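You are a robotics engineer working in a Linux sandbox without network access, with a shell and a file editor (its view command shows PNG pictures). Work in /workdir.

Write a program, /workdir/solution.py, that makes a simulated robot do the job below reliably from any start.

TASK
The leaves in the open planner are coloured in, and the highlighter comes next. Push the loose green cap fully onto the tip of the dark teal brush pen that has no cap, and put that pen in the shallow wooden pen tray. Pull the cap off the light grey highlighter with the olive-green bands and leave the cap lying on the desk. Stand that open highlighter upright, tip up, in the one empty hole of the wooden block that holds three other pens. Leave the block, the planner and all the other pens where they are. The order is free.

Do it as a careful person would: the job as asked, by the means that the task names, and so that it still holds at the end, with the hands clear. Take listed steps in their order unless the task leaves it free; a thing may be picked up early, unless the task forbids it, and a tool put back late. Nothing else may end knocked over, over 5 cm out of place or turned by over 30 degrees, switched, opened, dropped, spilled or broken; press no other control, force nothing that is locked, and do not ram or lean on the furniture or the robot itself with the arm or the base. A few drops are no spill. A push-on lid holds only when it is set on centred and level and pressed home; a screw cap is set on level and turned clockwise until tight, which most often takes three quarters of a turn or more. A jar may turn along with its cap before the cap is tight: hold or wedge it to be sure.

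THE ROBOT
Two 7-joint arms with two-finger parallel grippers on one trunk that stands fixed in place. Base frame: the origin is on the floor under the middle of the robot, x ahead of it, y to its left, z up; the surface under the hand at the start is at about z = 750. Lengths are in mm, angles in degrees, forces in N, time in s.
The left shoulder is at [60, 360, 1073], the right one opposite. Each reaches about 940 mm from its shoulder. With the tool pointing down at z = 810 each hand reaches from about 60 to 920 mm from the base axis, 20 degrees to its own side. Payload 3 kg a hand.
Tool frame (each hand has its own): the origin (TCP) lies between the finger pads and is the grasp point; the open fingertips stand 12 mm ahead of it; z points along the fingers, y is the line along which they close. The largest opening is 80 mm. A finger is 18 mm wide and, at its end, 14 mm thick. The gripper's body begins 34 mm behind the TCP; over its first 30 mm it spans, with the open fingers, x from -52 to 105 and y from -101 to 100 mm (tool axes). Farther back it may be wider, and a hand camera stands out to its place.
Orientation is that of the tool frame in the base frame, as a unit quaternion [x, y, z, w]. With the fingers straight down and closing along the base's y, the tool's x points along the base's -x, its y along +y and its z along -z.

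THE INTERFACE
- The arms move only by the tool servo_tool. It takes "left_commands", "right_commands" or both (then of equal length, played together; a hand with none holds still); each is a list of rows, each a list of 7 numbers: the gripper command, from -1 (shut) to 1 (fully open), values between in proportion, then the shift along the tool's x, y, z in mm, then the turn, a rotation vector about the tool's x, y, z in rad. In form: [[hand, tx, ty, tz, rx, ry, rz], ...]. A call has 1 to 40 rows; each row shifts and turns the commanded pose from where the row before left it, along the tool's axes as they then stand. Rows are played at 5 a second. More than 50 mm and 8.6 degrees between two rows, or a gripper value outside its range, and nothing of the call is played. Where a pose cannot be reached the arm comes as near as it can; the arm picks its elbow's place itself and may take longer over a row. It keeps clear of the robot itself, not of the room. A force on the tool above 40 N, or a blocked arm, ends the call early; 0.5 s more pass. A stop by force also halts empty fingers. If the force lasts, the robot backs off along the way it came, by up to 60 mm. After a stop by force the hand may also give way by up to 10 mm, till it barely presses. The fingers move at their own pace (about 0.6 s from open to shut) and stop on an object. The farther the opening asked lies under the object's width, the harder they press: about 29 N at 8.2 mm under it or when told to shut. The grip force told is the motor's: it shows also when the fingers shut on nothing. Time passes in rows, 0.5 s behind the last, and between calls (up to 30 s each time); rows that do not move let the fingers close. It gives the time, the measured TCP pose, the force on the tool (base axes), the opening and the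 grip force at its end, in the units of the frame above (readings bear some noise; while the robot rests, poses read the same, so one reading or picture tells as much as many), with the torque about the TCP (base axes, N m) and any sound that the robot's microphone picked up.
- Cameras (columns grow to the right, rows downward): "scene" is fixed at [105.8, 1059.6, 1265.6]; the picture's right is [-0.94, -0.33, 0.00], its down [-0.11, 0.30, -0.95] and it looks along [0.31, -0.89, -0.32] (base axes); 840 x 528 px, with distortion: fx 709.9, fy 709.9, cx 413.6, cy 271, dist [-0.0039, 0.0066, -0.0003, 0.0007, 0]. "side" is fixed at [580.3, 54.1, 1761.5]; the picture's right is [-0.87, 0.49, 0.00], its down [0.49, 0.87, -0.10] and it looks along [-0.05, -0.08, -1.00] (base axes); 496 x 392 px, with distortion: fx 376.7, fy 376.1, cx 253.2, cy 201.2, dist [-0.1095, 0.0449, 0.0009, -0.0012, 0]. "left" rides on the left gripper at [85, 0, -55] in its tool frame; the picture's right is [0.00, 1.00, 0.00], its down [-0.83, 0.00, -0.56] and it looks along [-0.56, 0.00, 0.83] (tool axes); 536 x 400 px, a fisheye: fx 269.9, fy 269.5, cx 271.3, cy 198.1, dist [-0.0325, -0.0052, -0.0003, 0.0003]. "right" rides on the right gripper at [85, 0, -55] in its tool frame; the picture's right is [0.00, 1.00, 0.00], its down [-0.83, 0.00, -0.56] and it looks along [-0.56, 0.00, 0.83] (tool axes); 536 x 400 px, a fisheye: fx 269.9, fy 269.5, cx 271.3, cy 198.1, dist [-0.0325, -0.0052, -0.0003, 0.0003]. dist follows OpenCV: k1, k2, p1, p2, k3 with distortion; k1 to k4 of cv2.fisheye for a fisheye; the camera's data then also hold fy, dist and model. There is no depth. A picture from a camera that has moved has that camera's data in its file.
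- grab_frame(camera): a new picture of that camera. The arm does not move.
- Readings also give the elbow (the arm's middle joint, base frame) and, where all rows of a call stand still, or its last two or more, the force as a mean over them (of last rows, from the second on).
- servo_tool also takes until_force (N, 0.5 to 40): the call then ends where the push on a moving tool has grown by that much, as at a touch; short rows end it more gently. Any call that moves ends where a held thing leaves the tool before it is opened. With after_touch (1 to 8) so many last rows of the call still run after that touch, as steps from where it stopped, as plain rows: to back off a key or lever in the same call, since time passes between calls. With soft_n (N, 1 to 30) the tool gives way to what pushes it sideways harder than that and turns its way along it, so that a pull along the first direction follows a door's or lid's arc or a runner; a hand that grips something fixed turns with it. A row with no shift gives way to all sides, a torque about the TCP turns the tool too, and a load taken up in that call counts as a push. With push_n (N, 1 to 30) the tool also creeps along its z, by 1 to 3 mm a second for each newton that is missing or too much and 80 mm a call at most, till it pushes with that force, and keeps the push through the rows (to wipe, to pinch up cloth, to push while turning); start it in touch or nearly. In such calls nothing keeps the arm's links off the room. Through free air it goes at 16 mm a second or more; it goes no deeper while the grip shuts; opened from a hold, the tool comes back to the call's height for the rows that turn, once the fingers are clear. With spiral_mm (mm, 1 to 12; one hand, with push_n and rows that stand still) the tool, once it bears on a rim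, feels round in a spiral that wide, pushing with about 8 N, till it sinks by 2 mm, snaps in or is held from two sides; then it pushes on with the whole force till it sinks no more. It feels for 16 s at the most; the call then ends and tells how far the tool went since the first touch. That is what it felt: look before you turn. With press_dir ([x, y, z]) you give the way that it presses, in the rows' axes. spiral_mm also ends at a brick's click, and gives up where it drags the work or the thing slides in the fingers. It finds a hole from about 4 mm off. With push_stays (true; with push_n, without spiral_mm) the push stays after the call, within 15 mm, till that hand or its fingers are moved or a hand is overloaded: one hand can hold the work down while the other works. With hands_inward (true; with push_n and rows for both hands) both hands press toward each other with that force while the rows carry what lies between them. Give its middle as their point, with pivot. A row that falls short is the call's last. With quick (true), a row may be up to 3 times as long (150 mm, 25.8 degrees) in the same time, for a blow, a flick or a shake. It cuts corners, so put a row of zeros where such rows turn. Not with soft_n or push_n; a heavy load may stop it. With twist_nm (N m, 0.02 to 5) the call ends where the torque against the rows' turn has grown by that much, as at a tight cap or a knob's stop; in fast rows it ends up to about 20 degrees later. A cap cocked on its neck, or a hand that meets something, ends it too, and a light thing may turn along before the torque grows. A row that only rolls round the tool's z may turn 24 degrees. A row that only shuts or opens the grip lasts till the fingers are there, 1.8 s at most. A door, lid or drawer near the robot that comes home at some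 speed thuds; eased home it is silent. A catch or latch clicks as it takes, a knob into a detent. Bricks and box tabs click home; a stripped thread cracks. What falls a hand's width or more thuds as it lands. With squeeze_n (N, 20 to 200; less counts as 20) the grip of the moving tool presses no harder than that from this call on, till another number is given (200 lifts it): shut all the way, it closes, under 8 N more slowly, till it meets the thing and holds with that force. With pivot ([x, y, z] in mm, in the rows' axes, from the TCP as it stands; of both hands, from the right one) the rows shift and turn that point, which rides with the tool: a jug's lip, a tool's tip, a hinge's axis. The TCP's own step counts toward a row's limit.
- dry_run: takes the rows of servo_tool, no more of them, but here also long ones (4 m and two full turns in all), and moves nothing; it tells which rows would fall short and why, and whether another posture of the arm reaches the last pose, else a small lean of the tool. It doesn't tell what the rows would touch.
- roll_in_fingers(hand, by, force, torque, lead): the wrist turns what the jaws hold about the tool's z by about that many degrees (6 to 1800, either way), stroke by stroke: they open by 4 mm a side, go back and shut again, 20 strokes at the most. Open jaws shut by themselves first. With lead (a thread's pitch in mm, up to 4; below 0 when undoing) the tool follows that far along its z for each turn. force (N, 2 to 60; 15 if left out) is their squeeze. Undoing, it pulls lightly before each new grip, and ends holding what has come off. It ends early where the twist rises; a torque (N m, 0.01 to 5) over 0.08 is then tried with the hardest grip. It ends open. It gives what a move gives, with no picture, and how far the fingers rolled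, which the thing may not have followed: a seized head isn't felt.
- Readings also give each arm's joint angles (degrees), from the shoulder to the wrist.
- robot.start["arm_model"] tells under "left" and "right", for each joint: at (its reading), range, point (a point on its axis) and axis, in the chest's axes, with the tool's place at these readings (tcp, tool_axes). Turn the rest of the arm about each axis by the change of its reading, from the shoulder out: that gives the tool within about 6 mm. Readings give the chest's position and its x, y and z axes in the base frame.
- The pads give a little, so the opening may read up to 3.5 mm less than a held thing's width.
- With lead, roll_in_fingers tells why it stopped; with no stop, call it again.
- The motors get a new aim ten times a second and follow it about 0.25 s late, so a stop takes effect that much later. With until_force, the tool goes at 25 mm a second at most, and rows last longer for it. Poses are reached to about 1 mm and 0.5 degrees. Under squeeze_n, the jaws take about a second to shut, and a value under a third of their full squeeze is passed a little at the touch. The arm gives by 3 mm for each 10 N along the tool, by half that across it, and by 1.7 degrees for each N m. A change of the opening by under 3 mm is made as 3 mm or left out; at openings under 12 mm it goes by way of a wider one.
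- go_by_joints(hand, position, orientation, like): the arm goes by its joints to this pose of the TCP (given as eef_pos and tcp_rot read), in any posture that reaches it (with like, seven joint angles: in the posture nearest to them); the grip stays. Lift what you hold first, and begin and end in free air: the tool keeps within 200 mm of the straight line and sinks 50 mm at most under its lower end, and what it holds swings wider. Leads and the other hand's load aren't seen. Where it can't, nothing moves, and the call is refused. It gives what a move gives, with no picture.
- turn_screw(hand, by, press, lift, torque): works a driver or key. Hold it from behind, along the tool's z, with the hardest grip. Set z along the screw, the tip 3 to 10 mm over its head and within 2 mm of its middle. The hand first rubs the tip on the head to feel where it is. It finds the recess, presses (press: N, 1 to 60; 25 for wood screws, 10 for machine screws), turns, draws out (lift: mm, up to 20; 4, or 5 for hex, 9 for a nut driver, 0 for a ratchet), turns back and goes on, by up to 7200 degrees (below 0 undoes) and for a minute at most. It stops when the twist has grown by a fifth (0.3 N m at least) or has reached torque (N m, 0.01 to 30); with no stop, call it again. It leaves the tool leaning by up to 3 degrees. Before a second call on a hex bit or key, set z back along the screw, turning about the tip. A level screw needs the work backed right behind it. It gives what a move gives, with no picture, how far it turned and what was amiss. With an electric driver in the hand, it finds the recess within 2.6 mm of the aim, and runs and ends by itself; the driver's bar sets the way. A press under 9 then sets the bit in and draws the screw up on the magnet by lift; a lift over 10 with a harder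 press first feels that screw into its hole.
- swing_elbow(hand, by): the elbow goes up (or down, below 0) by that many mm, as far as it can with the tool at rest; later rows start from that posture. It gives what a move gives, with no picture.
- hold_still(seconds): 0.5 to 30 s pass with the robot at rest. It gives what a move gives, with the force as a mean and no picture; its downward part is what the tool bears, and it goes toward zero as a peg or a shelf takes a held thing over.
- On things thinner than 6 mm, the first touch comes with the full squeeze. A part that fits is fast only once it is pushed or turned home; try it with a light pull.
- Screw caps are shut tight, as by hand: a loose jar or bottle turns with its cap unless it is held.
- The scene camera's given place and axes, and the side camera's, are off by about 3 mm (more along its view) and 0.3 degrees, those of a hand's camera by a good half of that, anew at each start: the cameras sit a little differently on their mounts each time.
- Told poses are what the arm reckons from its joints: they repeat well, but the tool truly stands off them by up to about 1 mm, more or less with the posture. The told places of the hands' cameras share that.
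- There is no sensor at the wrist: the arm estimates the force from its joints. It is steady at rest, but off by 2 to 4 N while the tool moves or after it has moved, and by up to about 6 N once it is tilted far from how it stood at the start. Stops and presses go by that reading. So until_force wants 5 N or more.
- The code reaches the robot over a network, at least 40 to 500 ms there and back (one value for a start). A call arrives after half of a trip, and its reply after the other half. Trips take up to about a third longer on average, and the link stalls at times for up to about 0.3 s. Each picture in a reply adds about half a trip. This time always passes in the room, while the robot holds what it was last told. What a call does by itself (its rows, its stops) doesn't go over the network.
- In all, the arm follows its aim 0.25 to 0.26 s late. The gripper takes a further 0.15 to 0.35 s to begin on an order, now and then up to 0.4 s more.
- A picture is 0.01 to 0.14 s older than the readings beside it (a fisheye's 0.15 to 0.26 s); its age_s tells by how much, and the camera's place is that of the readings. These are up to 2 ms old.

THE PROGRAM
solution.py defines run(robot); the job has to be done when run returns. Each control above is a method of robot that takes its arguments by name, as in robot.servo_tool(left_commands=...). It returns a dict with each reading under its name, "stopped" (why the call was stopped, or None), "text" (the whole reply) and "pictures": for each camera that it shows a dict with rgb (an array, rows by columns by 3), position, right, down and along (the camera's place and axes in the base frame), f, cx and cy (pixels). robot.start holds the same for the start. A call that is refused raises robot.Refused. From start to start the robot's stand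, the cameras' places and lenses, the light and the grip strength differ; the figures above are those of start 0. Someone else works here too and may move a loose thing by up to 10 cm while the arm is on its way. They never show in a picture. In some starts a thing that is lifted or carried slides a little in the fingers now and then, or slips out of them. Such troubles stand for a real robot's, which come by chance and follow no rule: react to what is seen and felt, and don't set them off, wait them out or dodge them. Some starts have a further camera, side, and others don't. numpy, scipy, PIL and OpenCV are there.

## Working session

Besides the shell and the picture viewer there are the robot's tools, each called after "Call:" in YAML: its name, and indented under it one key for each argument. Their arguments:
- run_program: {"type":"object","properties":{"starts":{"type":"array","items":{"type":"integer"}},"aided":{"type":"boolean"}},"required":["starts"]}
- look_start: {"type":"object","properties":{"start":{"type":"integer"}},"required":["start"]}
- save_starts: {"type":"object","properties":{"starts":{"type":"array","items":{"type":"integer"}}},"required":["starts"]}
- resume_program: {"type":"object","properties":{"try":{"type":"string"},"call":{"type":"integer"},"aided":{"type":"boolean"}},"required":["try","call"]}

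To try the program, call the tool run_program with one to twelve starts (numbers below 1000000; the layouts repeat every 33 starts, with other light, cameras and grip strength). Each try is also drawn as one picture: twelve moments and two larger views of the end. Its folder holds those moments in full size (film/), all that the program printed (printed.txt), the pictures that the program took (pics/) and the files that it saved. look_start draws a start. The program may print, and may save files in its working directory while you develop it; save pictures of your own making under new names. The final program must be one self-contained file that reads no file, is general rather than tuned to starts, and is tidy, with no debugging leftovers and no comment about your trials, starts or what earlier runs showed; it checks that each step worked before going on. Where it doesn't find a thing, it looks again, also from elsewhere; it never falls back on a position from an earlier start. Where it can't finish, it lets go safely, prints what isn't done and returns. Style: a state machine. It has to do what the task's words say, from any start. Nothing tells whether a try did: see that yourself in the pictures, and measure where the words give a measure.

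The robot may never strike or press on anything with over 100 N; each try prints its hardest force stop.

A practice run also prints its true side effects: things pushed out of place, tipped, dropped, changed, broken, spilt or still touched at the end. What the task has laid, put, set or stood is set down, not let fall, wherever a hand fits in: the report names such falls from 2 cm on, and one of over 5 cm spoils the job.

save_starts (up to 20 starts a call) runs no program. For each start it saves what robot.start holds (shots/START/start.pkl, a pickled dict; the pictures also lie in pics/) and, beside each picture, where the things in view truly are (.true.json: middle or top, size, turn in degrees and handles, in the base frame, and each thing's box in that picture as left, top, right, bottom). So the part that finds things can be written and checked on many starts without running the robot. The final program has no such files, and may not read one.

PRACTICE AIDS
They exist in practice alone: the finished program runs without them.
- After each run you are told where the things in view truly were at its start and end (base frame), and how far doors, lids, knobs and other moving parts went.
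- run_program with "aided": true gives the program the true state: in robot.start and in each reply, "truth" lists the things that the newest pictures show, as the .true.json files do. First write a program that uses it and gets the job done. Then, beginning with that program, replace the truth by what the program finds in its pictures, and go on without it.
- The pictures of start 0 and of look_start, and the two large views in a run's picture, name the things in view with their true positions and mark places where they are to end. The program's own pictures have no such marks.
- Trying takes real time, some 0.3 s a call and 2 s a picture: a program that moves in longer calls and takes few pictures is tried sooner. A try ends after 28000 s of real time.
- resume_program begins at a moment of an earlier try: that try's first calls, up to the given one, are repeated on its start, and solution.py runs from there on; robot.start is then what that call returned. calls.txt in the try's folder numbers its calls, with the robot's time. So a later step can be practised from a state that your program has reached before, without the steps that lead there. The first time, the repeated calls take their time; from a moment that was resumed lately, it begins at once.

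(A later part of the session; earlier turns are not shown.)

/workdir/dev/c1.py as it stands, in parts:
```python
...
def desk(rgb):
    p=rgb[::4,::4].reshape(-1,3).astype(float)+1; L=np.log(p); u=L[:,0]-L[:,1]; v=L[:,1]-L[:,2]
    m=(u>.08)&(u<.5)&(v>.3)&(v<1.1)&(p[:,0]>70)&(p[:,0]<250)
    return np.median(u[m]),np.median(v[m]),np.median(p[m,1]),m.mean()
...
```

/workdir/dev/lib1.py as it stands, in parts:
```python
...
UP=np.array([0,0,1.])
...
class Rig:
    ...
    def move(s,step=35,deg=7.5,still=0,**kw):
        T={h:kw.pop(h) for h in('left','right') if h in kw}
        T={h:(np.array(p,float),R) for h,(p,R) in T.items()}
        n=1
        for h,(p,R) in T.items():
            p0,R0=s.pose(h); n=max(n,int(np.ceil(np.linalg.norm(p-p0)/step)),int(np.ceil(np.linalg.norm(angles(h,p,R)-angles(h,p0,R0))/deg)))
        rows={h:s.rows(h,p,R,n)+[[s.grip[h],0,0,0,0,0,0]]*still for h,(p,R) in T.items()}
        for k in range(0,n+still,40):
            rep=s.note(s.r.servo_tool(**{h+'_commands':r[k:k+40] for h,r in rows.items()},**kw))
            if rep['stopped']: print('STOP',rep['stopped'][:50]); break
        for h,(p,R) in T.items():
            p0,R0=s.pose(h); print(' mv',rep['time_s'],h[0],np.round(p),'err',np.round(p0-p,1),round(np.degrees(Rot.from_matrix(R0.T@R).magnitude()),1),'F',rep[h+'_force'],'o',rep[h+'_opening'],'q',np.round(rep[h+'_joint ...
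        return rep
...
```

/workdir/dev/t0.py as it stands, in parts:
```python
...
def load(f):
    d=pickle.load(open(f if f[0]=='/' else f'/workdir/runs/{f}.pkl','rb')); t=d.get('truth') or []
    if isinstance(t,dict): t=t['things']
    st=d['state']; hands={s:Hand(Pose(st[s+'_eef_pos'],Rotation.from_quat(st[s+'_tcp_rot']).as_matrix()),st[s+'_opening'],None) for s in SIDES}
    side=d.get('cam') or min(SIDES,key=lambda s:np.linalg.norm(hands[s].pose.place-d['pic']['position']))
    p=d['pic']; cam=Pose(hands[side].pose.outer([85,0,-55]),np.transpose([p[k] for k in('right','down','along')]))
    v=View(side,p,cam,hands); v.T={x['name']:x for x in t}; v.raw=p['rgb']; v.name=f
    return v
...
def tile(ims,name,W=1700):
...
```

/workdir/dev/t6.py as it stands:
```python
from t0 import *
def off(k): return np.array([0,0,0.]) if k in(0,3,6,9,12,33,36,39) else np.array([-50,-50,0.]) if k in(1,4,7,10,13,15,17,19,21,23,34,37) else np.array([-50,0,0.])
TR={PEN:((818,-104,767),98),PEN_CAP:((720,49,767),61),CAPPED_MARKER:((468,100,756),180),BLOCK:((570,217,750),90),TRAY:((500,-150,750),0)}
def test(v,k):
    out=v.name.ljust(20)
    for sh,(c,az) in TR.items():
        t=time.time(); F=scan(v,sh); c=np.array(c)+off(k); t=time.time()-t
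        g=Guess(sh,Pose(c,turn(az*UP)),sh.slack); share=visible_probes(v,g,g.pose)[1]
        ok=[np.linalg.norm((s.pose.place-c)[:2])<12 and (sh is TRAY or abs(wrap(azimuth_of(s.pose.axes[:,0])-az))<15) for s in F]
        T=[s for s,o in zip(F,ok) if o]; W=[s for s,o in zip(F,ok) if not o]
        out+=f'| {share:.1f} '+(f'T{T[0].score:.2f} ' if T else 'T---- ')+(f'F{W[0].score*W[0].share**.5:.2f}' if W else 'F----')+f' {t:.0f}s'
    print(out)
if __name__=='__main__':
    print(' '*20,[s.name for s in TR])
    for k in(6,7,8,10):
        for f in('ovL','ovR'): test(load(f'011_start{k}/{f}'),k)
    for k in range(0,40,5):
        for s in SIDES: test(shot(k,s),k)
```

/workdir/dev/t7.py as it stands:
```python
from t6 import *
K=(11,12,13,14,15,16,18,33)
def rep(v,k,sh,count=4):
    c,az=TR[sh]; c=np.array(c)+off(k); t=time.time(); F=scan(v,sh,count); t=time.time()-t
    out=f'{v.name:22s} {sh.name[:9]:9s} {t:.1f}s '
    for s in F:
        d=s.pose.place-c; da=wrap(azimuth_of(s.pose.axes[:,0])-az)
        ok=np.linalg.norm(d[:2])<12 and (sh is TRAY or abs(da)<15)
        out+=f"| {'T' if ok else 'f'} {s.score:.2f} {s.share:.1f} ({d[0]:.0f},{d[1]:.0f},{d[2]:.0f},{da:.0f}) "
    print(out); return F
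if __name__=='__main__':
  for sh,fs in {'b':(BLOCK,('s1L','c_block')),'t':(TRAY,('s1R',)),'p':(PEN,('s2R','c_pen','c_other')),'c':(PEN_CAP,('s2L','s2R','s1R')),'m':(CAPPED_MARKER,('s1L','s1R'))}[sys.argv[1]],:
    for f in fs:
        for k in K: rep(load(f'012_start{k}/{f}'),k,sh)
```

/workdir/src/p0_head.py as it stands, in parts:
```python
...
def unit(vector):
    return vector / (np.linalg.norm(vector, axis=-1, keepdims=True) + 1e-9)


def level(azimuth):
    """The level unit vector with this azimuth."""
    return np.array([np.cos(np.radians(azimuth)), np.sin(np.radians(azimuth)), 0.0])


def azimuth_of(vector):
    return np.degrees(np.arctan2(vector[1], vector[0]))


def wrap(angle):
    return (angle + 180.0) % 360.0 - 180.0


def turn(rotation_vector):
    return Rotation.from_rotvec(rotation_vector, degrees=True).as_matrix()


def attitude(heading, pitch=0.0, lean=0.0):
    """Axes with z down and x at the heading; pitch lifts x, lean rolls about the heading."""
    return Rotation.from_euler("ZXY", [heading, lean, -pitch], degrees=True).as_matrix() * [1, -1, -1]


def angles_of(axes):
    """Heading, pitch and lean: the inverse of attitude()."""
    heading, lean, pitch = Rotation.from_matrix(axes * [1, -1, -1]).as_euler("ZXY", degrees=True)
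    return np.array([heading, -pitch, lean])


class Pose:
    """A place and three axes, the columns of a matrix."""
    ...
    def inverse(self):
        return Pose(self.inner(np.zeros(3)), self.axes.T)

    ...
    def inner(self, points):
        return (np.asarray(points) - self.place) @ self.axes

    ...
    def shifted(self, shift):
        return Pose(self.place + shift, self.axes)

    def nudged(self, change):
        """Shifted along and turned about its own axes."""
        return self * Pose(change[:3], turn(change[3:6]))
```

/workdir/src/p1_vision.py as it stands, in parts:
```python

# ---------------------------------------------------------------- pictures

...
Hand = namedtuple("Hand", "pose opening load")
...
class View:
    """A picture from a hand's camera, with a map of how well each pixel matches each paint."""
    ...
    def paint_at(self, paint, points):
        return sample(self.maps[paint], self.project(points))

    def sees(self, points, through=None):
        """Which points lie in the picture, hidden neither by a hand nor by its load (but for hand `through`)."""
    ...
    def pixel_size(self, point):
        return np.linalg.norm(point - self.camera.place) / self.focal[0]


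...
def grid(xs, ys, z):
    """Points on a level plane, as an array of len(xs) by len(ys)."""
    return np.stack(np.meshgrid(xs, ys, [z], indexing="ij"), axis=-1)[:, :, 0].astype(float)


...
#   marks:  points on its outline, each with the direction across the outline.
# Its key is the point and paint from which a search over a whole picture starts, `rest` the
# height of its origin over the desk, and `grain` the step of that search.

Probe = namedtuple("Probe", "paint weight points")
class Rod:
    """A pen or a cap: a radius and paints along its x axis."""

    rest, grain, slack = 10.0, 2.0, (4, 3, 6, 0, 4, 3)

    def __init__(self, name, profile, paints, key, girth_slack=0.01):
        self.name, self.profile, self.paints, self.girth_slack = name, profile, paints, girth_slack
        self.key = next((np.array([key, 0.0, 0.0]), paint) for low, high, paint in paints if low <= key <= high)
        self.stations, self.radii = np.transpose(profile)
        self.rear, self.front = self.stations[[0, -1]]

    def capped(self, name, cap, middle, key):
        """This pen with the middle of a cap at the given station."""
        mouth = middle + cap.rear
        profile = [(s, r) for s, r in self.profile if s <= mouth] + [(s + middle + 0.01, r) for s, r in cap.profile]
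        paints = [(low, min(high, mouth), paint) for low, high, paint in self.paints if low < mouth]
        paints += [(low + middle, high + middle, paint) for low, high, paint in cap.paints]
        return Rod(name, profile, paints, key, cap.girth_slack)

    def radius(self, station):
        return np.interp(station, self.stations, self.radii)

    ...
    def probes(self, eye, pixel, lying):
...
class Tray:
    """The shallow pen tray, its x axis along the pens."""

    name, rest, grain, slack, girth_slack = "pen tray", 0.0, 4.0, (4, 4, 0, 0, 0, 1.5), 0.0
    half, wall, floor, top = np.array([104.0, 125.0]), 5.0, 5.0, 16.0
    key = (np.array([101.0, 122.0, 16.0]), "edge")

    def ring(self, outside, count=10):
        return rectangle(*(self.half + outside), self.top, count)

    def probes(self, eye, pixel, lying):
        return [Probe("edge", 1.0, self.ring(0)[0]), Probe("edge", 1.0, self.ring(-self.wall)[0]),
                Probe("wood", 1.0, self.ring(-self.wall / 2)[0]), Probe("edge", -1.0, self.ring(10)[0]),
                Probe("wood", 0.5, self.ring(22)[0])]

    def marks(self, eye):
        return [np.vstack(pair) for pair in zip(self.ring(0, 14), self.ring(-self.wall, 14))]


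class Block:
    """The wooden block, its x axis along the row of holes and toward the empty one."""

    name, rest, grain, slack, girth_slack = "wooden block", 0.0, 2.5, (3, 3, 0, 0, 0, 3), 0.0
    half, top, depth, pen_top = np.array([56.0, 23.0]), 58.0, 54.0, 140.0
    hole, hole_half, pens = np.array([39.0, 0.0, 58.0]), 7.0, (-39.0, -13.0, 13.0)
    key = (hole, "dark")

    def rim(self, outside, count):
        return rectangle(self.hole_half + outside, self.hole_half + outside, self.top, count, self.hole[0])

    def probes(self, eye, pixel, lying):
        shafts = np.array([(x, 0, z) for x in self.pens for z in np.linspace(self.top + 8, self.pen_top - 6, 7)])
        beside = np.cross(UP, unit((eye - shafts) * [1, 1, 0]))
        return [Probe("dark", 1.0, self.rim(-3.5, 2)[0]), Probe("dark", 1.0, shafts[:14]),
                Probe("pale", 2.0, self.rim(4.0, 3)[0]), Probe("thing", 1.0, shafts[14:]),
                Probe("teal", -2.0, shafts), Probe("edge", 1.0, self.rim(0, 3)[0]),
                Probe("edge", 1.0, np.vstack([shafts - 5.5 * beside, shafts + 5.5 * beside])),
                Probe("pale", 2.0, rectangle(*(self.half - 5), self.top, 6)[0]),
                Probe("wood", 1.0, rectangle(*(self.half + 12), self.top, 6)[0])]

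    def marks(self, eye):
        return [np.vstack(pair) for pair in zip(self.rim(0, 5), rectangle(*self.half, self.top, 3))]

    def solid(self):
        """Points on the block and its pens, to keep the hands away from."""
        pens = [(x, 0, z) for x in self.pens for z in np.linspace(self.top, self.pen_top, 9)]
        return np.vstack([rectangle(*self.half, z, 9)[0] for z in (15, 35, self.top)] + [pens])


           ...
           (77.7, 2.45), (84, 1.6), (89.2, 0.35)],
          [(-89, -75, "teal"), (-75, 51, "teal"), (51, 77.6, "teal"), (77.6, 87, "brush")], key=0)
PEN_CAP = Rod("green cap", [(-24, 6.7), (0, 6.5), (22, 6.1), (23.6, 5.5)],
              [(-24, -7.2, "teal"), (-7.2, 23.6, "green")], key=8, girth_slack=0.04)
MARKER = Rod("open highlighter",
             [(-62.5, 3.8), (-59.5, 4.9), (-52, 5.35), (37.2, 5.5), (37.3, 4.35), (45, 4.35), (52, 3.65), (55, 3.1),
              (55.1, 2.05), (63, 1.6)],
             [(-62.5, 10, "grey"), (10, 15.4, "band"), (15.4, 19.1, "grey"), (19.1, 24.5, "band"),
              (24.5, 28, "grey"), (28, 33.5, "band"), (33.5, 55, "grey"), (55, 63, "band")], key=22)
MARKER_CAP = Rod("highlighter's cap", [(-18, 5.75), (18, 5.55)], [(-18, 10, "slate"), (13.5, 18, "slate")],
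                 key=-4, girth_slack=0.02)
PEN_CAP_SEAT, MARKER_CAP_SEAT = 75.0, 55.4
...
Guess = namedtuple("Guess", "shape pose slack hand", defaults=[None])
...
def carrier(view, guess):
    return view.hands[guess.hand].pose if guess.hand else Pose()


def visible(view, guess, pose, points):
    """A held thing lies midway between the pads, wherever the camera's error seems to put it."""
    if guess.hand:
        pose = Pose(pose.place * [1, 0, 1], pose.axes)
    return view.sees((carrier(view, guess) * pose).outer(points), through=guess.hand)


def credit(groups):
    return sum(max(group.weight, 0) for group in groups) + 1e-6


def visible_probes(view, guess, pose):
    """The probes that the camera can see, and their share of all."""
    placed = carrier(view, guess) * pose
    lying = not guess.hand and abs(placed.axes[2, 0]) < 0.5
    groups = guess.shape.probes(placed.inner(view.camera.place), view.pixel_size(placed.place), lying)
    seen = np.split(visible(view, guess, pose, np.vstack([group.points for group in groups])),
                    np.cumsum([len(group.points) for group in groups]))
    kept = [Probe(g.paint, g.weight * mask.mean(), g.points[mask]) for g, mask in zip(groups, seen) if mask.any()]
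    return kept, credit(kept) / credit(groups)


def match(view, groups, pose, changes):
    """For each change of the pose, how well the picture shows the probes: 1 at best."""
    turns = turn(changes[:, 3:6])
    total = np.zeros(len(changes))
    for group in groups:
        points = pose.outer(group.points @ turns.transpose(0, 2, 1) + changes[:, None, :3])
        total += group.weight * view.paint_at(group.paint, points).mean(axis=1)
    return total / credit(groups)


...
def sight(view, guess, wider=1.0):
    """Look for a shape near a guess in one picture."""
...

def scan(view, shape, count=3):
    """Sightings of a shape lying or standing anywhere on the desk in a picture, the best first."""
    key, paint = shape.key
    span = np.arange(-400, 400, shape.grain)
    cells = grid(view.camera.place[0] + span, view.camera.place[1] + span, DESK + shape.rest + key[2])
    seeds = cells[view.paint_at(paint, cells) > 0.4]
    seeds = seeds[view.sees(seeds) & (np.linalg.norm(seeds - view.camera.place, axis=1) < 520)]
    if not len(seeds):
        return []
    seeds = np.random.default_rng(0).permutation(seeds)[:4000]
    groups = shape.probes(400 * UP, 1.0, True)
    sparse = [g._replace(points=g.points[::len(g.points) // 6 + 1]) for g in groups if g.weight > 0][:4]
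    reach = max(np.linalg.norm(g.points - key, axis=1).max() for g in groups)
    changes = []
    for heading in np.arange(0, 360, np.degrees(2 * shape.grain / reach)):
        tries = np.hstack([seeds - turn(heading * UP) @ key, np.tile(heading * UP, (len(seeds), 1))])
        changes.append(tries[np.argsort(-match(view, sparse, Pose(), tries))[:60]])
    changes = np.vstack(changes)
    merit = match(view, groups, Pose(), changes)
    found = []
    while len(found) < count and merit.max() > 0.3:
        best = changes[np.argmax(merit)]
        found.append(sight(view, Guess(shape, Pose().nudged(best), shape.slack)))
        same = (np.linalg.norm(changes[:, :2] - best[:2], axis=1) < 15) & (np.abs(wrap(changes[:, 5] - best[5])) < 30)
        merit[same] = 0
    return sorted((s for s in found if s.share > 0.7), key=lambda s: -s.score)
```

View /workdir/view/a.png

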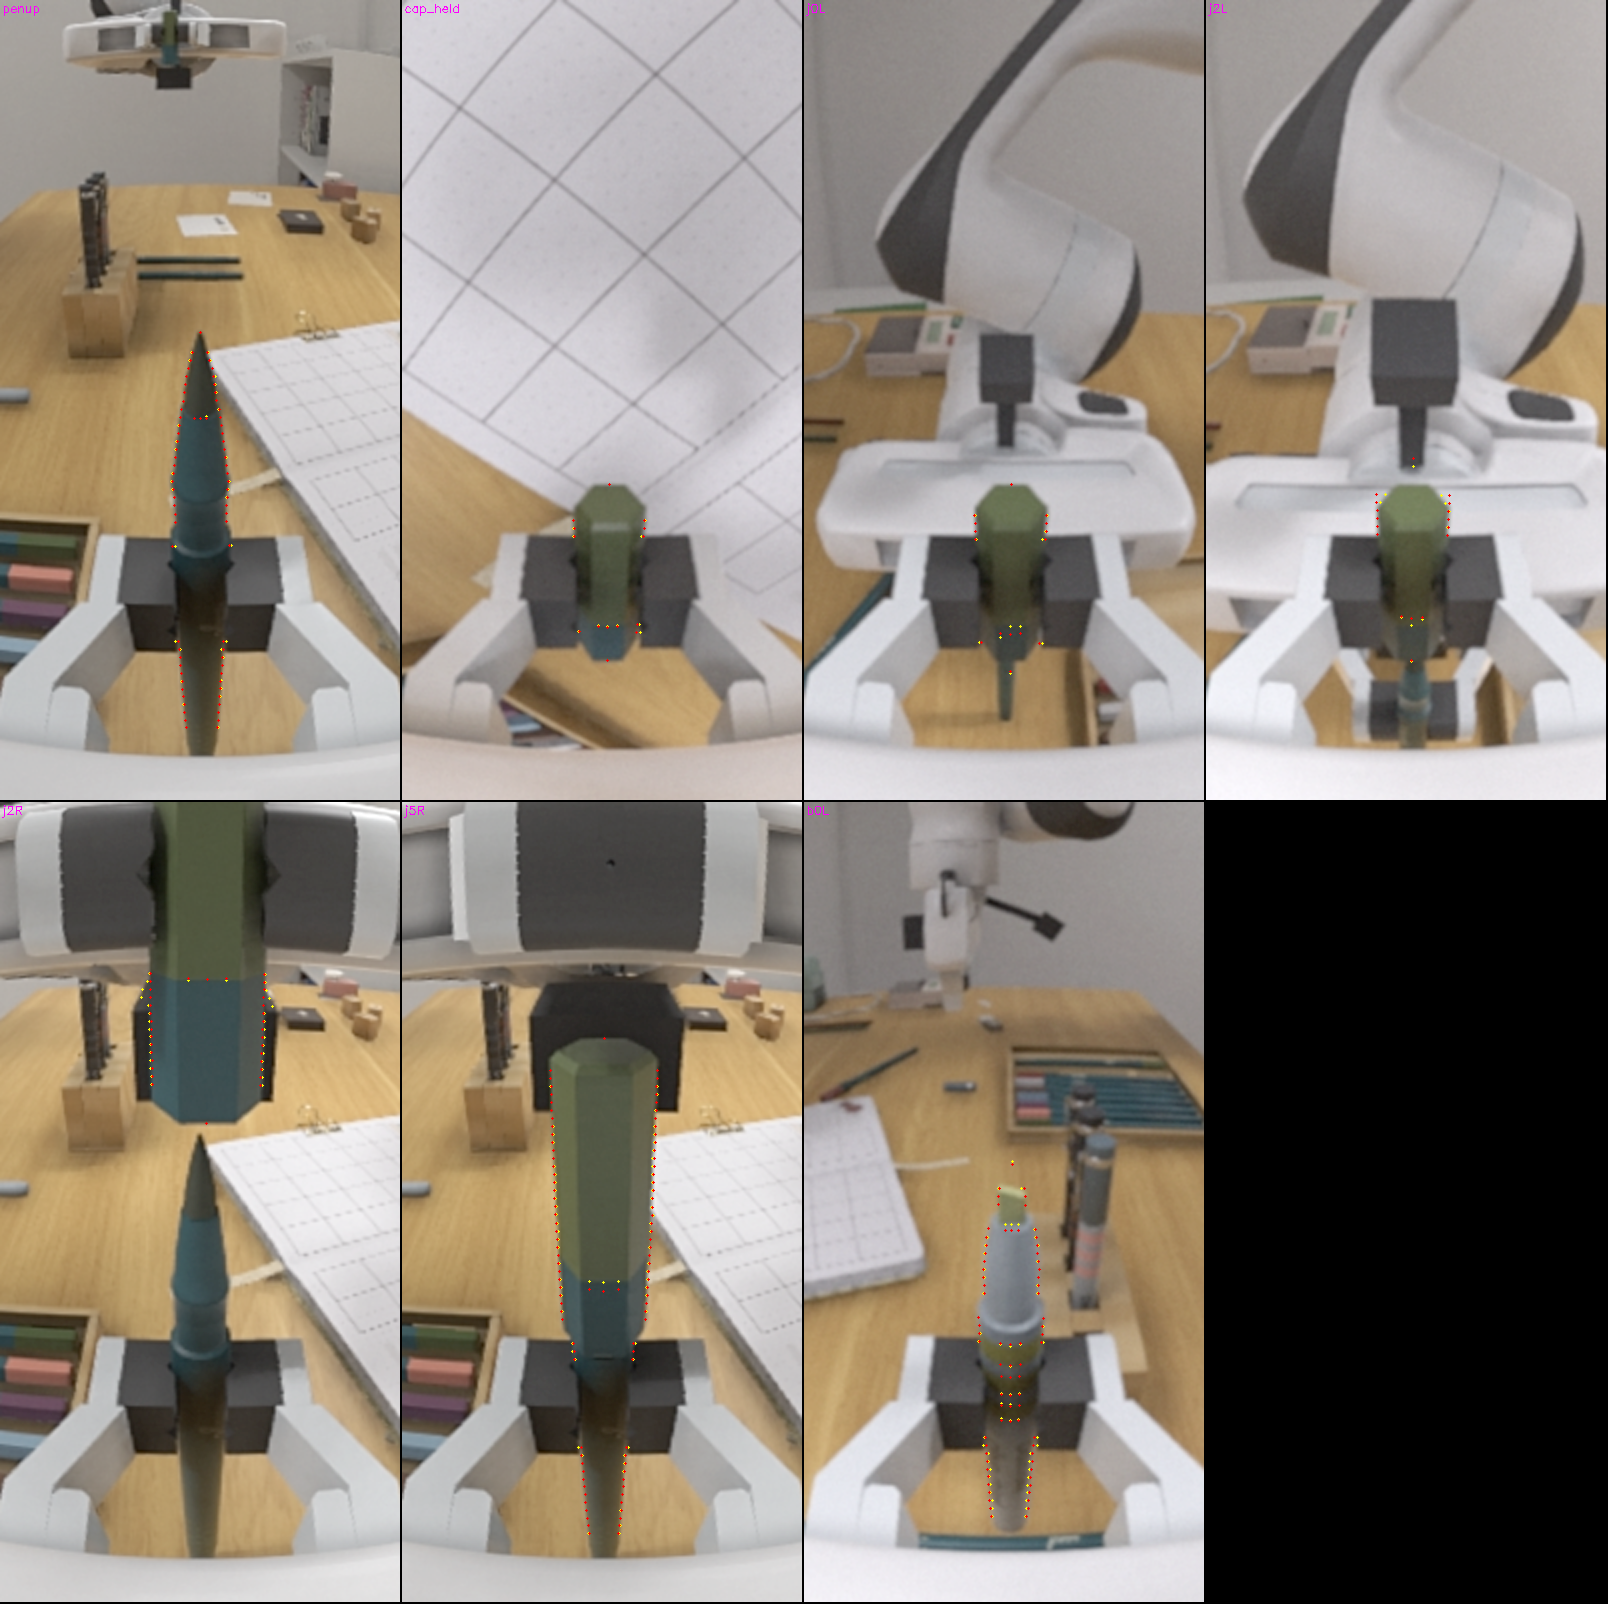

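```bash
cd /workdir && python3 - <<'E'
p='src/p1_vision.py'; s=open(p).read()
old=s[s.index("def visible_probes"):s.index("def match(")]
new='''def visible_probes(view, guess, pose):
    """The probes that the camera can see, and their share of all."""
    placed = carrier(view, guess) * pose
    eye = placed.inner(view.camera.place)
    lying = not guess.hand and abs(placed.axes[2, 0]) < 0.5
    groups = guess.shape.probes(eye, view.pixel_size(placed.place), lying)
    seen = np.split(visible(view, guess, pose, np.vstack([group.points for group in groups])),
                    np.cumsum([len(group.points) for group in groups]))
    kept = []
    for (paint, weight, points), mask in zip(groups, seen):
        if guess.hand and paint != "edge":  # at a grazing angle a pen only mirrors the desk
            mask = mask & (np.abs(unit(points - eye)[:, 0]) < 0.79)
        if mask.any():
            kept.append(Probe(paint, weight * mask.mean(), points[mask]))
    return kept, credit(kept) / credit(groups)


'''
s=s.replace(old,new)
old=s[s.index("def scan("):]
new='''def scan(view, shape, count=3):
    """Sightings of a shape lying or standing anywhere on the desk in a picture."""
    key, paint = shape.key
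    span = np.arange(-400, 400, shape.grain)
    cells = grid(view.camera.place[0] + span, view.camera.place[1] + span, DESK + shape.rest + key[2])
    seeds = cells[view.paint_at(paint, cells) > 0.4]
    seeds = seeds[view.sees(seeds) & (np.linalg.norm(seeds - view.camera.place, axis=1) < 520)]
    if not len(seeds):
        return []
    seeds = np.random.default_rng(0).permutation(seeds)[:4000]
    groups = shape.probes(400 * UP, 1.0, True)
    sieves = sorted(groups, key=lambda group: -group.weight * (group.paint != "edge"))[:3]
    reach = max(np.linalg.norm(group.points - key, axis=1).max() for group in groups)
    changes = []
    for heading in np.arange(0, shape.sweep, np.degrees(2 * shape.grain / reach)):
        axes = turn(heading * UP)
        places, merit = seeds - axes @ key, 0.0
        for (paint, _, points), keep in zip(sieves, (900, 250, 60)):
            merit = merit + view.paint_at(paint, places[:, None] + points[::len(points) // 7 + 1] @ axes.T).mean(axis=1)
            best = np.argsort(-merit)[:keep]
            places, merit = places[best], merit[best]
        changes.append(np.hstack([places, np.tile(heading * UP, (len(places), 1))]))
    changes = np.vstack(changes)
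    merit = match(view, groups, Pose(), changes)
    found = []
    while len(found) < count and merit.max() > 0.3:
        best = changes[np.argmax(merit)]
        found.append(sight(view, Guess(shape, Pose().nudged(best), shape.slack)))
        same = (np.linalg.norm(changes[:, :2] - best[:2], axis=1) < 20) & (np.abs(wrap(changes[:, 5] - best[5])) < 30)
        merit[same] = 0
    return sorted((s for s in found if s.share > 0.7), key=lambda s: -s.score)
'''
s=s.replace(old,new)
s=s.replace('''    sieves = sorted(groups, key=lambda group: -group.weight * (group.paint != "edge"))[:3]
''','''    sieves = [group for group in groups if group.weight > 0][:4]
''').replace("(900, 250, 60)","(1200, 400, 150, 60)")
s=s.replace("rest, grain, slack = 10.0, 2.0, (4, 3, 6, 0, 4, 3)","rest, grain, sweep, slack = 10.0, 2.0, 360, (4, 3, 6, 0, 4, 3)")
s=s.replace('''    name, rest, grain, slack, girth_slack = "pen tray", 0.0, 4.0, (4, 4, 0, 0, 0, 1.5), 0.0
''','''    name, enough, girth_slack = "pen tray", 0.68, 0.0
    rest, grain, sweep, slack = 0.0, 4.0, 180, (4, 4, 0, 0, 0, 1.5)
''')
s=s.replace('''    name, rest, grain, slack, girth_slack = "wooden block", 0.0, 2.5, (3, 3, 0, 0, 0, 3), 0.0
''','''    name, enough, girth_slack = "wooden block", 0.8, 0.0
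    rest, grain, sweep, slack = 0.0, 2.5, 360, (3, 3, 0, 0, 0, 3)
''')
s=s.replace('''    def __init__(self, name, profile, paints, key, girth_slack=0.01):
        self.name, self.profile, self.paints, self.girth_slack = name, profile, paints, girth_slack
''','''    def __init__(self, name, profile, paints, key, enough, girth_slack=0.01):
        self.name, self.profile, self.paints = name, profile, paints
        self.enough, self.girth_slack = enough, girth_slack
''')
s=s.replace('''        return Rod(name, profile, paints, key, cap.girth_slack)
''','''        return Rod(name, profile, paints, key, self.enough, cap.girth_slack)

    def beyond(self, station):
        """The part of this pen between a station and its tip."""
        profile = [(station, self.radius(station))] + [(s, r) for s, r in self.profile if s > station]
        paints = [(max(low, station), high, paint) for low, high, paint in self.paints if high > station]
        return Rod(self.name, profile, paints, self.key[0][0], self.enough)
''')
s=s.replace('(77.6, 87, "brush")], key=0)','(77.6, 87, "brush")], key=0, enough=0.8)')
s=s.replace('key=8, girth_slack=0.04)','key=8, enough=0.8, girth_slack=0.04)')
s=s.replace('(55.1, 2.05), (63, 1.6)]','(55.1, 2.05), (61.5, 1.4)]').replace('(55, 63, "band")], key=22)','(55, 61.5, "band")], key=22, enough=0.7)')
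s=s.replace('key=-4, girth_slack=0.02)','key=-4, enough=0.7, girth_slack=0.02)')
s=s.replace('''# Its key is the point and paint from which a search over a whole picture starts, `rest` the
# height of its origin over the desk, and `grain` the step of that search.
''','''# A search over a whole picture starts from its `key`, a point and a paint, with the origin at
# height `rest` over the desk; it goes in steps of `grain` and through `sweep` degrees, and a
# score of `enough` counts as found.
''')
open(p,'w').write(s)
E
cat > src/p2_rig.py <<'E'


# ---------------------------------------------------------------- the arms

SHOULDERS = {"left": np.array([60.0, 360.0, 0.0]), "right": np.array([60.0, -360.0, 0.0])}
INWARD = {"left": 270.0, "right": 90.0}  # the heading of a level hand that points at the other one
WIDE, SHUT = 80.0, 0.0
FINGERTIP, FINGER_HALF = 12.0, 9.0


class Trouble(Exception):
    """A step did not work as it should."""


def other(side):
    return SIDES[side == "left"]


def is_level(pose):
    return pose.axes[2, 2] > -0.5


def span(side, point):
    """The level distance of a point from a shoulder."""
    return np.linalg.norm((point - SHOULDERS[side])[..., :2], axis=-1)


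def easy_heading(side, point):
    """The heading of a hand that points down over this point with its wrist in mid range."""
    return azimuth_of(point - SHOULDERS[side]) + (135.0 if side == "left" else 225.0)


def steering(side, pose):
    """Heading, pitch and lean, the heading counted within the range through which the wrist turns."""
    angles = angles_of(pose.axes)
    middle = INWARD[side] if is_level(pose) else easy_heading(side, pose.place)
    angles[0] = middle + wrap(angles[0] - middle)
    return angles


def raised(pose):
    """The pose at a height where the hand and its load clear all that is on the desk."""
    return pose.shifted(max(DESK + (270 if is_level(pose) else 190) - pose.place[2], 0) * UP)


def backed(pose, distance):
    return pose.shifted(-distance * pose.axes[:, 2])


def resting(side, hand_level):
    """Where a hand waits, out of the other one's way, and tips between pointing down and level."""
    return Pose((570, 0.95 * SHOULDERS[side][1], DESK + 270), attitude(INWARD[side], 90 * hand_level))


class Rig:
    """Both arms, what they hold and what the microphone heard."""

    def __init__(self, robot):
        self.robot, self.reading = robot, robot.start
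        self.grips = dict.fromkeys(SIDES, WIDE)
        self.loads = dict.fromkeys(SIDES)
        self.dropped, self.sounds = {}, ""
        self.mounts = {}
        for side in SIDES:
            picture = robot.start["pictures"][side]
            camera = Pose(picture["position"], np.transpose([picture[axis] for axis in ("right", "down", "along")]))
            self.mounts[side] = self.pose(side).inverse() * camera

    def pose(self, side):
        return Pose(self.reading[side + "_eef_pos"], Rotation.from_quat(self.reading[side + "_tcp_rot"]).as_matrix())

    def opening(self, side):
        return self.reading[side + "_opening"]

    def load_pose(self, side):
        return self.pose(side) * self.loads[side].pose

    def tool_for(self, side, pose):
        """The pose of the tool that gives its load this pose."""
        return pose * self.loads[side].pose.inverse()

    def look(self, side):
        picture = self._call(self.robot.grab_frame, camera=side)["pictures"][side]
        hands = {name: Hand(self.pose(name), self.opening(name), self.loads[name]) for name in SIDES}
        return View(side, picture, self.pose(side) * self.mounts[side], hands)

    def _call(self, control, **arguments):
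        try:
            reply = control(**arguments)
        except self.robot.Refused as refusal:
            raise Trouble(f"a call was refused: {refusal}") from refusal
        self.sounds += " ".join(line for line in reply["text"].splitlines() if line.startswith("heard"))
        return reply

    def _rows(self, side, path, stride, swing=7.5):
        rows, here = [], self.pose(side)
        for goal in path:
            start, angles = here.place, steering(side, here)
            shift, change = goal.place - start, steering(side, goal) - angles
            count = int(np.ceil(max(np.linalg.norm(shift) / stride, np.linalg.norm(change) / swing, 0.1)))
            for part in np.arange(1, count + 1) / count:
                there = Pose(start + part * shift, attitude(*(angles + part * change)))
                step, here = here.inverse() * there, there
                rows.append([*step.place, *Rotation.from_matrix(step.axes).as_rotvec()])
        return rows

    def _commands(self, side, rows):
        return {side + "_commands": [[self.grips[side] / 40 - 1, *map(float, row)] for row in rows]}

    def _play(self, rows, still, **options):
        """Play rows and then some that stand still; gives the reason if that ended early."""
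        count = max(map(len, rows.values())) + still
        for first in range(0, count, 40):
            commands = {}
            for side, own in rows.items():
                commands.update(self._commands(side, (own + [[0] * 6] * (count - len(own)))[first:first + 40]))
            self.reading = self._call(self.robot.servo_tool, **commands, **options)
            self.check_loads()
            if self.reading["stopped"]:
                return self.reading["stopped"]
        return None

    def check_loads(self):
        lost = [side for side in SIDES if self.loads[side] and self.opening(side) < 4]
        for side in lost:
            self.dropped[self.loads[side].shape] = self.load_pose(side)
            self.loads[side] = None
        if lost:
            raise Trouble(f"the {lost[0]} hand has lost its load")

    def move(self, paths, stride=35.0):
        """Lead one hand or both straight from each pose of its path to the next."""
        stopped = self._play({side: self._rows(side, path, stride) for side, path in paths.items()}, still=2)
        if stopped:
            raise Trouble(stopped)

    def shift(self, side, shift, stride=15.0):
        self.move({side: [self.pose(side).shifted(shift)]}, stride)

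    def touch(self, side, goal, force=5.0, stride=1.0):
        """Creep toward a pose; true if the hand or its load met something on the way."""
        return bool(self._play({side: self._rows(side, [goal], stride)}, still=0, until_force=force))

    def jaws(self, side, opening):
        self.grips[side] = opening
        self._play({side: []}, still=3)

    def release(self, side):
        self.loads[side] = None
        self.jaws(side, self.opening(side) + 13)

    def route(self, side, goal):
        here = self.pose(side)
        tipping = [resting(side, is_level(pose)) for pose in (here, goal)] if is_level(here) != is_level(goal) else []
        return [raised(here), *tipping, raised(goal), goal]

    def travel(self, goals):
        """Take the hands up, across and down to their goals; a hand that has none makes way first."""
        for side in SIDES:
            if side not in goals:
                self.park(side)
        self.move({side: self.route(side, goal) for side, goal in goals.items()})

    def park(self, side):
        here = self.pose(side)
        goal = resting(side, is_level(here))
        if np.linalg.norm(goal.place - here.place) > 20:
            self.move({side: self.route(side, goal)})

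    def reaches(self, side, goal):
        if abs(steering(side, goal)[0] - easy_heading(side, goal.place)) > 172:
            return False
        rows = self._rows(side, self.route(side, backed(goal, 50)) + [goal], stride=200, swing=30)
        return "would fall short" not in self._call(self.robot.dry_run, **self._commands(side, rows))["text"]
E
cd dev && python3 - <<'E'
import subprocess
print(open('/workdir/runs/011_start7/calls.txt').read()[:600])
E
grep -rh "fall short\|in reach" /workdir/runs/*/printed.txt | cut -c1-400 | head -8; (python3 t7.py b > /tmp/b.txt & python3 t7.py p >/tmp/p.txt; wait); cat /tmp/b.txt /tmp/p.txt | cut -c10-110 | awk 'NR%2'; (python3 t7.py c > /tmp/b.txt & (python3 t7.py m; python3 t7.py t) >/tmp/p.txt; wait); cat /tmp/b.txt /tmp/p.txt | cut -c10-110| awk 'NR%2==0'
```

```text
1 1.7 s servo_tool
2 1.8 s grab_frame
3 1.9 s grab_frame
4 2.0 s grab_frame
5 3.6 s servo_tool
6 6.5 s servo_tool
7 6.6 s grab_frame
8 8.0 s servo_tool
9 8.1 s grab_frame
10 9.3 s servo_tool
11 9.3 s grab_frame
12 10.4 s servo_tool
13 12.9 s servo_tool
14 13.7 s servo_tool
15 16.4 s servo_tool
16 17.8 s servo_tool
17 18.0 s grab_frame
18 20.2 s servo_tool
19 24.0 s servo_tool
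20 24.1 s grab_frame
21 25.5 s servo_tool
22 25.5 s grab_frame
23 26.8 s servo_tool
24 26.8 s grab_frame
25 27.8 s servo_tool
26 29.8 s servo_tool
27 30.6 s servo_tool
28 32.6 s servo_tool
29 34.0 s servo_tool
30 34.1 s g
DRY {'stopped': None, 'text': 'every row is in reach', 'every row is in reach': '', 'truth': [{'name': 'sage brush pen', 'centre': [768.0, -154.0, 767.0], 'size': [10.0, 10.0, 179.0], 'yaw': 13.0, 'tilt': 82, 'foot_top_z': [747.0, 787.0]}, {'name': 'pen tray', 'top': [450.0, -200.0, 755.0], 'size': [240.0, 198.0], 'yaw': -90.0}, {'name': 'olive highlighter', 'centre': [418.0, 50.0, 756.0], 'size':
DRY {'stopped': None, 'text': 'right hand would fall short: row 2, 3 (row 2: the arm is stretched; short by 216.0 mm and 0.0 degrees; no clear posture reaches the last pose from here)', 'right hand would fall short': 'row 2, 3 (row 2: the arm is stretched; short by 216.0 mm and 0.0 degrees; no clear posture reaches the last pose from here)', 'truth': [{'name': 'sage brush pen', 'centre': [768.0, -
DRY {'stopped': None, 'text': 'every row is in reach', 'every row is in reach': '', 'truth': [{'name': 'sage brush pen', 'centre': [818.0, -104.0, 767.0], 'size': [10.0, 10.0, 179.0], 'yaw': 13.0, 'tilt': 82, 'foot_top_z': [747.0, 787.0]}, {'name': 'pen tray', 'top': [500.0, -150.0, 755.0], 'size': [240.0, 198.0], 'yaw': -90.0}, {'name': 'olive highlighter', 'centre': [468.0, 100.0, 756.0], 'size'
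DRY {'stopped': None, 'text': 'right hand would fall short: row 1, 2, 3 (row 1: the arm is stretched; short by 96.0 mm and 0.0 degrees; no clear posture reaches the last pose from here)', 'right hand would fall short': 'row 1, 2, 3 (row 1: the arm is stretched; short by 96.0 mm and 0.0 degrees; no clear posture reaches the last pose from here)', 'truth': [{'name': 'sage brush pen', 'centre': [818.
DRY {'stopped': None, 'text': 'every row is in reach', 'every row is in reach': '', 'truth': [{'name': 'sage brush pen', 'centre': [768.0, -154.0, 767.0], 'size': [10.0, 10.0, 179.0], 'yaw': 13.0, 'tilt': 82, 'foot_top_z': [747.0, 787.0]}, {'name': 'pen tray', 'top': [450.0, -200.0, 755.0], 'size': [240.0, 198.0], 'yaw': -90.0}, {'name': 'olive highlighter', 'centre': [418.0, 50.0, 756.0], 'size':
DRY {'stopped': None, 'text': 'right hand would fall short: row 2, 3 (row 2: the arm is stretched; short by 279.0 mm and 0.0 degrees; no clear posture reaches the last pose from here)', 'right hand would fall short': 'row 2, 3 (row 2: the arm is stretched; short by 279.0 mm and 0.0 degrees; no clear posture reaches the last pose from here)', 'truth': [{'name': 'sage brush pen', 'centre': [768.0, -
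DRY {'stopped': None, 'text': 'every row is in reach', 'every row is in reach': '', 'truth': [{'name': 'sage brush pen', 'centre': [768.0, -104.0, 767.0], 'size': [10.0, 10.0, 179.0], 'yaw': 13.0, 'tilt': 82, 'foot_top_z': [747.0, 787.0]}, {'name': 'pen tray', 'top': [450.0, -150.0, 755.0], 'size': [240.0, 198.0], 'yaw': -90.0}, {'name': 'olive highlighter', 'centre': [418.0, 100.0, 756.0], 'size'
DRY {'stopped': None, 'text': 'right hand would fall short: row 1, 2, 3 (row 1: the arm is stretched; short by 29.0 mm and 0.0 degrees; no clear posture reaches the last pose from here)', 'right hand would fall short': 'row 1, 2, 3 (row 1: the arm is stretched; short by 29.0 mm and 0.0 degrees; no clear posture reaches the last pose from here)', 'truth': [{'name': 'sage brush pen', 'centre': [768.
11/s1L        wooden bl 1.4s | T 0.86 1.0 (1,-1,-1,-0) | f 0.77 1.0 (1,-0,-0,180) | f 0.70 1.0 (9,25,
13/s1L        wooden bl 1.3s | T 0.88 1.0 (-2,1,-0,-2) | f 0.74 1.0 (-1,1,-0,-179) | f 0.73 1.0 (34,5
15/s1L        wooden bl 1.3s | T 0.89 1.0 (-2,-1,-0,-2) | f 0.75 1.0 (-0,-0,-0,179) | f 0.73 1.0 (-2,
18/s1L        wooden bl 1.3s | T 0.85 1.0 (1,2,0,1) | f 0.79 1.0 (0,1,-0,180) | f 0.73 1.0 (3,28,0,17
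11/c_block    wooden bl 1.3s | T 0.91 1.0 (1,0,-0,1) | f 0.74 1.0 (-0,0,0,-180) | f 0.74 1.0 (-22,7,-
13/c_block    wooden bl 1.3s | T 0.90 1.0 (-0,1,-0,0) | f 0.77 1.0 (-1,1,-0,-179) | f 0.71 1.0 (-2,27
15/c_block    wooden bl 1.3s | T 0.91 1.0 (1,-1,-1,0) | f 0.76 1.0 (0,0,-0,180) | f 0.73 1.0 (-21,7,-
18/c_block    wooden bl 1.4s | T 0.91 1.0 (-1,1,-0,-2) | f 0.75 1.0 (-0,1,0,-179) | f 0.73 1.0 (-20,7
11/s2R        brush pen 1.7s | T 0.94 1.0 (0,1,-1,-3) | T 0.94 1.0 (1,-0,-2,-1) | f 0.83 1.0 (2,-10,-
13/s2R        brush pen 1.7s | T 0.94 1.0 (1,3,-4,-2) | T 0.94 1.0 (1,5,-5,-3) | f 0.79 1.0 (4,0,-10,
15/s2R        brush pen 1.6s | T 0.95 1.0 (1,2,-0,-2) | T 0.95 1.0 (1,4,-1,-3) | f 0.84 1.0 (3,-8,-3,
18/s2R        brush pen 1.7s | T 0.96 1.0 (-1,-0,3,-3) | T 0.96 1.0 (-0,-2,2,-2) | f 0.77 1.0 (1,-1,-
11/c_pen      brush pen 1.7s | T 0.96 1.0 (-1,2,-7,-0) | T 0.96 1.0 (-1,2,-7,-0) | f 0.83 1.0 (1,-10,
13/c_pen      brush pen 1.6s | T 0.97 1.0 (1,4,-6,-0) | f 0.83 1.0 (3,-8,-9,180) | f 0.56 1.0 (-47,-1
15/c_pen      brush pen 1.7s | T 0.97 1.0 (-0,3,-2,-0) | T 0.91 1.0 (-1,8,-2,-1) | f 0.84 1.0 (1,-8,-
18/c_pen      brush pen 1.7s | T 0.90 1.0 (-2,6,-1,-1) | T 0.90 1.0 (-2,6,-0,-1) | f 0.84 1.0 (0,-9,-
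11/c_other    brush pen 1.5s | f 0.73 1.0 (-216,434,-4,82) | f 0.71 1.0 (-215,482,-4,81) | f 0.68 1.0
13/c_other    brush pen 1.6s | f 0.70 1.0 (-217,483,-4,82) | f 0.70 1.0 (-218,435,-3,82) | f 0.70 1.0
15/c_other    brush pen 1.6s | f 0.74 1.0 (-214,482,-6,82) | f 0.74 1.0 (-215,434,-5,82) | f 0.70 1.0
18/c_other    brush pen 1.6s | f 0.76 1.0 (-218,484,-2,81) | f 0.74 1.0 (-219,435,-2,82) | f 0.74 1.0
12/s2L        green cap 1.2s | T 0.96 1.0 (1,-3,-7,-0) | f 0.47 1.0 (0,-3,-7,179) | f 0.39 1.0 (68,-2
14/s2L        green cap 1.1s | T 0.98 1.0 (-1,-3,-5,-1) | f 0.60 0.8 (-158,-102,-6,-14) | f 0.57 0.7 
16/s2L        green cap 1.2s | T 0.98 1.0 (0,-2,-5,-0) | f 0.48 1.0 (-0,-2,-4,179) | f 0.25 1.0 (-128
33/s2L        green cap 1.2s | T 0.97 1.0 (2,-1,-5,-1) | f 0.47 1.0 (2,-2,-4,-179) | f 0.39 1.0 (72,-
12/s2R        green cap 1.1s | T 0.91 1.0 (-1,-1,-6,-0) | f 0.40 1.0 (6,13,-7,-164) | f 0.34 1.0 (-14
14/s2R        green cap 1.0s | T 0.93 1.0 (0,4,-6,0) | T 0.92 1.0 (-0,0,-2,3) | f 0.48 1.0 (6,15,-4,-
16/s2R        green cap 1.1s | T 0.95 1.0 (3,4,-6,-0) | f 0.50 1.0 (8,12,-3,-162) | f 0.43 0.8 (-124,
33/s2R        green cap 1.2s | T 0.80 1.0 (1,-1,-6,0) | f 0.34 1.0 (7,12,-7,-162) | f 0.32 1.0 (105,-
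12/s1R        green cap 1.1s | f 0.52 1.0 (107,-148,-5,-98) | f 0.19 1.0 (-155,-95,3,-64) | f 0.13 0.
14/s1R        green cap 1.0s | f 0.50 0.9 (8,15,-5,-179) | f 0.41 0.8 (8,15,-6,158) | f 0.03 1.0 (-14
16/s1R        green cap 1.0s | f 0.56 0.8 (13,16,-6,177) | f 0.42 1.0 (109,-214,-8,7) | f 0.20 1.0 (-
33/s1R        green cap 1.2s | f 0.44 1.0 (102,-210,-6,-10) | f 0.37 1.0 (-296,-92,-5,-43) | f 0.28 1
12/s1L        highlight 2.0s | T 0.89 1.0 (-1,0,-2,0) | f 0.59 1.0 (-45,-0,-2,-179) | f 0.27 1.0 (109
14/s1L        highlight 2.0s | T 0.86 1.0 (-2,-1,0,-0) | f 0.61 1.0 (-46,-1,0,-179) | f 0.39 1.0 (75,
16/s1L        highlight 1.6s | T 0.90 1.0 (-1,-1,-2,0) | f 0.58 1.0 (-45,-0,-2,-179) | f 0.57 1.0 (-3
33/s1L        highlight 1.9s | T 0.91 1.0 (-1,0,-2,1) | f 0.60 1.0 (-35,1,2,-179) | f 0.53 1.0 (-52,0
12/s1R        highlight 1.8s | T 0.80 1.0 (-3,-4,0,-1) | f 0.40 1.0 (-47,-8,4,-175) | f 0.38 1.0 (-37
14/s1R        highlight 1.5s | T 0.72 1.0 (-0,-3,7,-2) | f 0.40 1.0 (-44,1,2,-180) | f 0.38 1.0 (-34,
16/s1R        highlight 1.6s | T 0.78 1.0 (2,-2,4,-5) | f 0.47 1.0 (-31,-4,7,-179) | f 0.45 1.0 (-42,
33/s1R        highlight 2.0s | T 0.73 1.0 (-0,-6,3,-3) | f 0.36 1.0 (-35,-8,6,-178) | f 0.34 1.0 (-53
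12/s1R        pen tray  1.9s | T 0.81 1.0 (-2,-5,-2,180) | T 0.81 1.0 (-2,-5,-2,-0) | f 0.65 1.0 (-2,
14/s1R        pen tray  1.9s | T 0.79 1.0 (4,-0,-0,180) | T 0.79 1.0 (4,-0,-0,0) | f 0.60 1.0 (25,-21
16/s1R        pen tray  1.9s | T 0.76 1.0 (2,-0,-1,-0) | T 0.76 1.0 (2,-0,-1,180) | f 0.61 1.0 (27,-2
33/s1R        pen tray  1.8s | T 0.82 1.0 (-1,-3,-4,180) | T 0.82 1.0 (-1,-3,-4,-0) | f 0.64 1.0 (-1,
```

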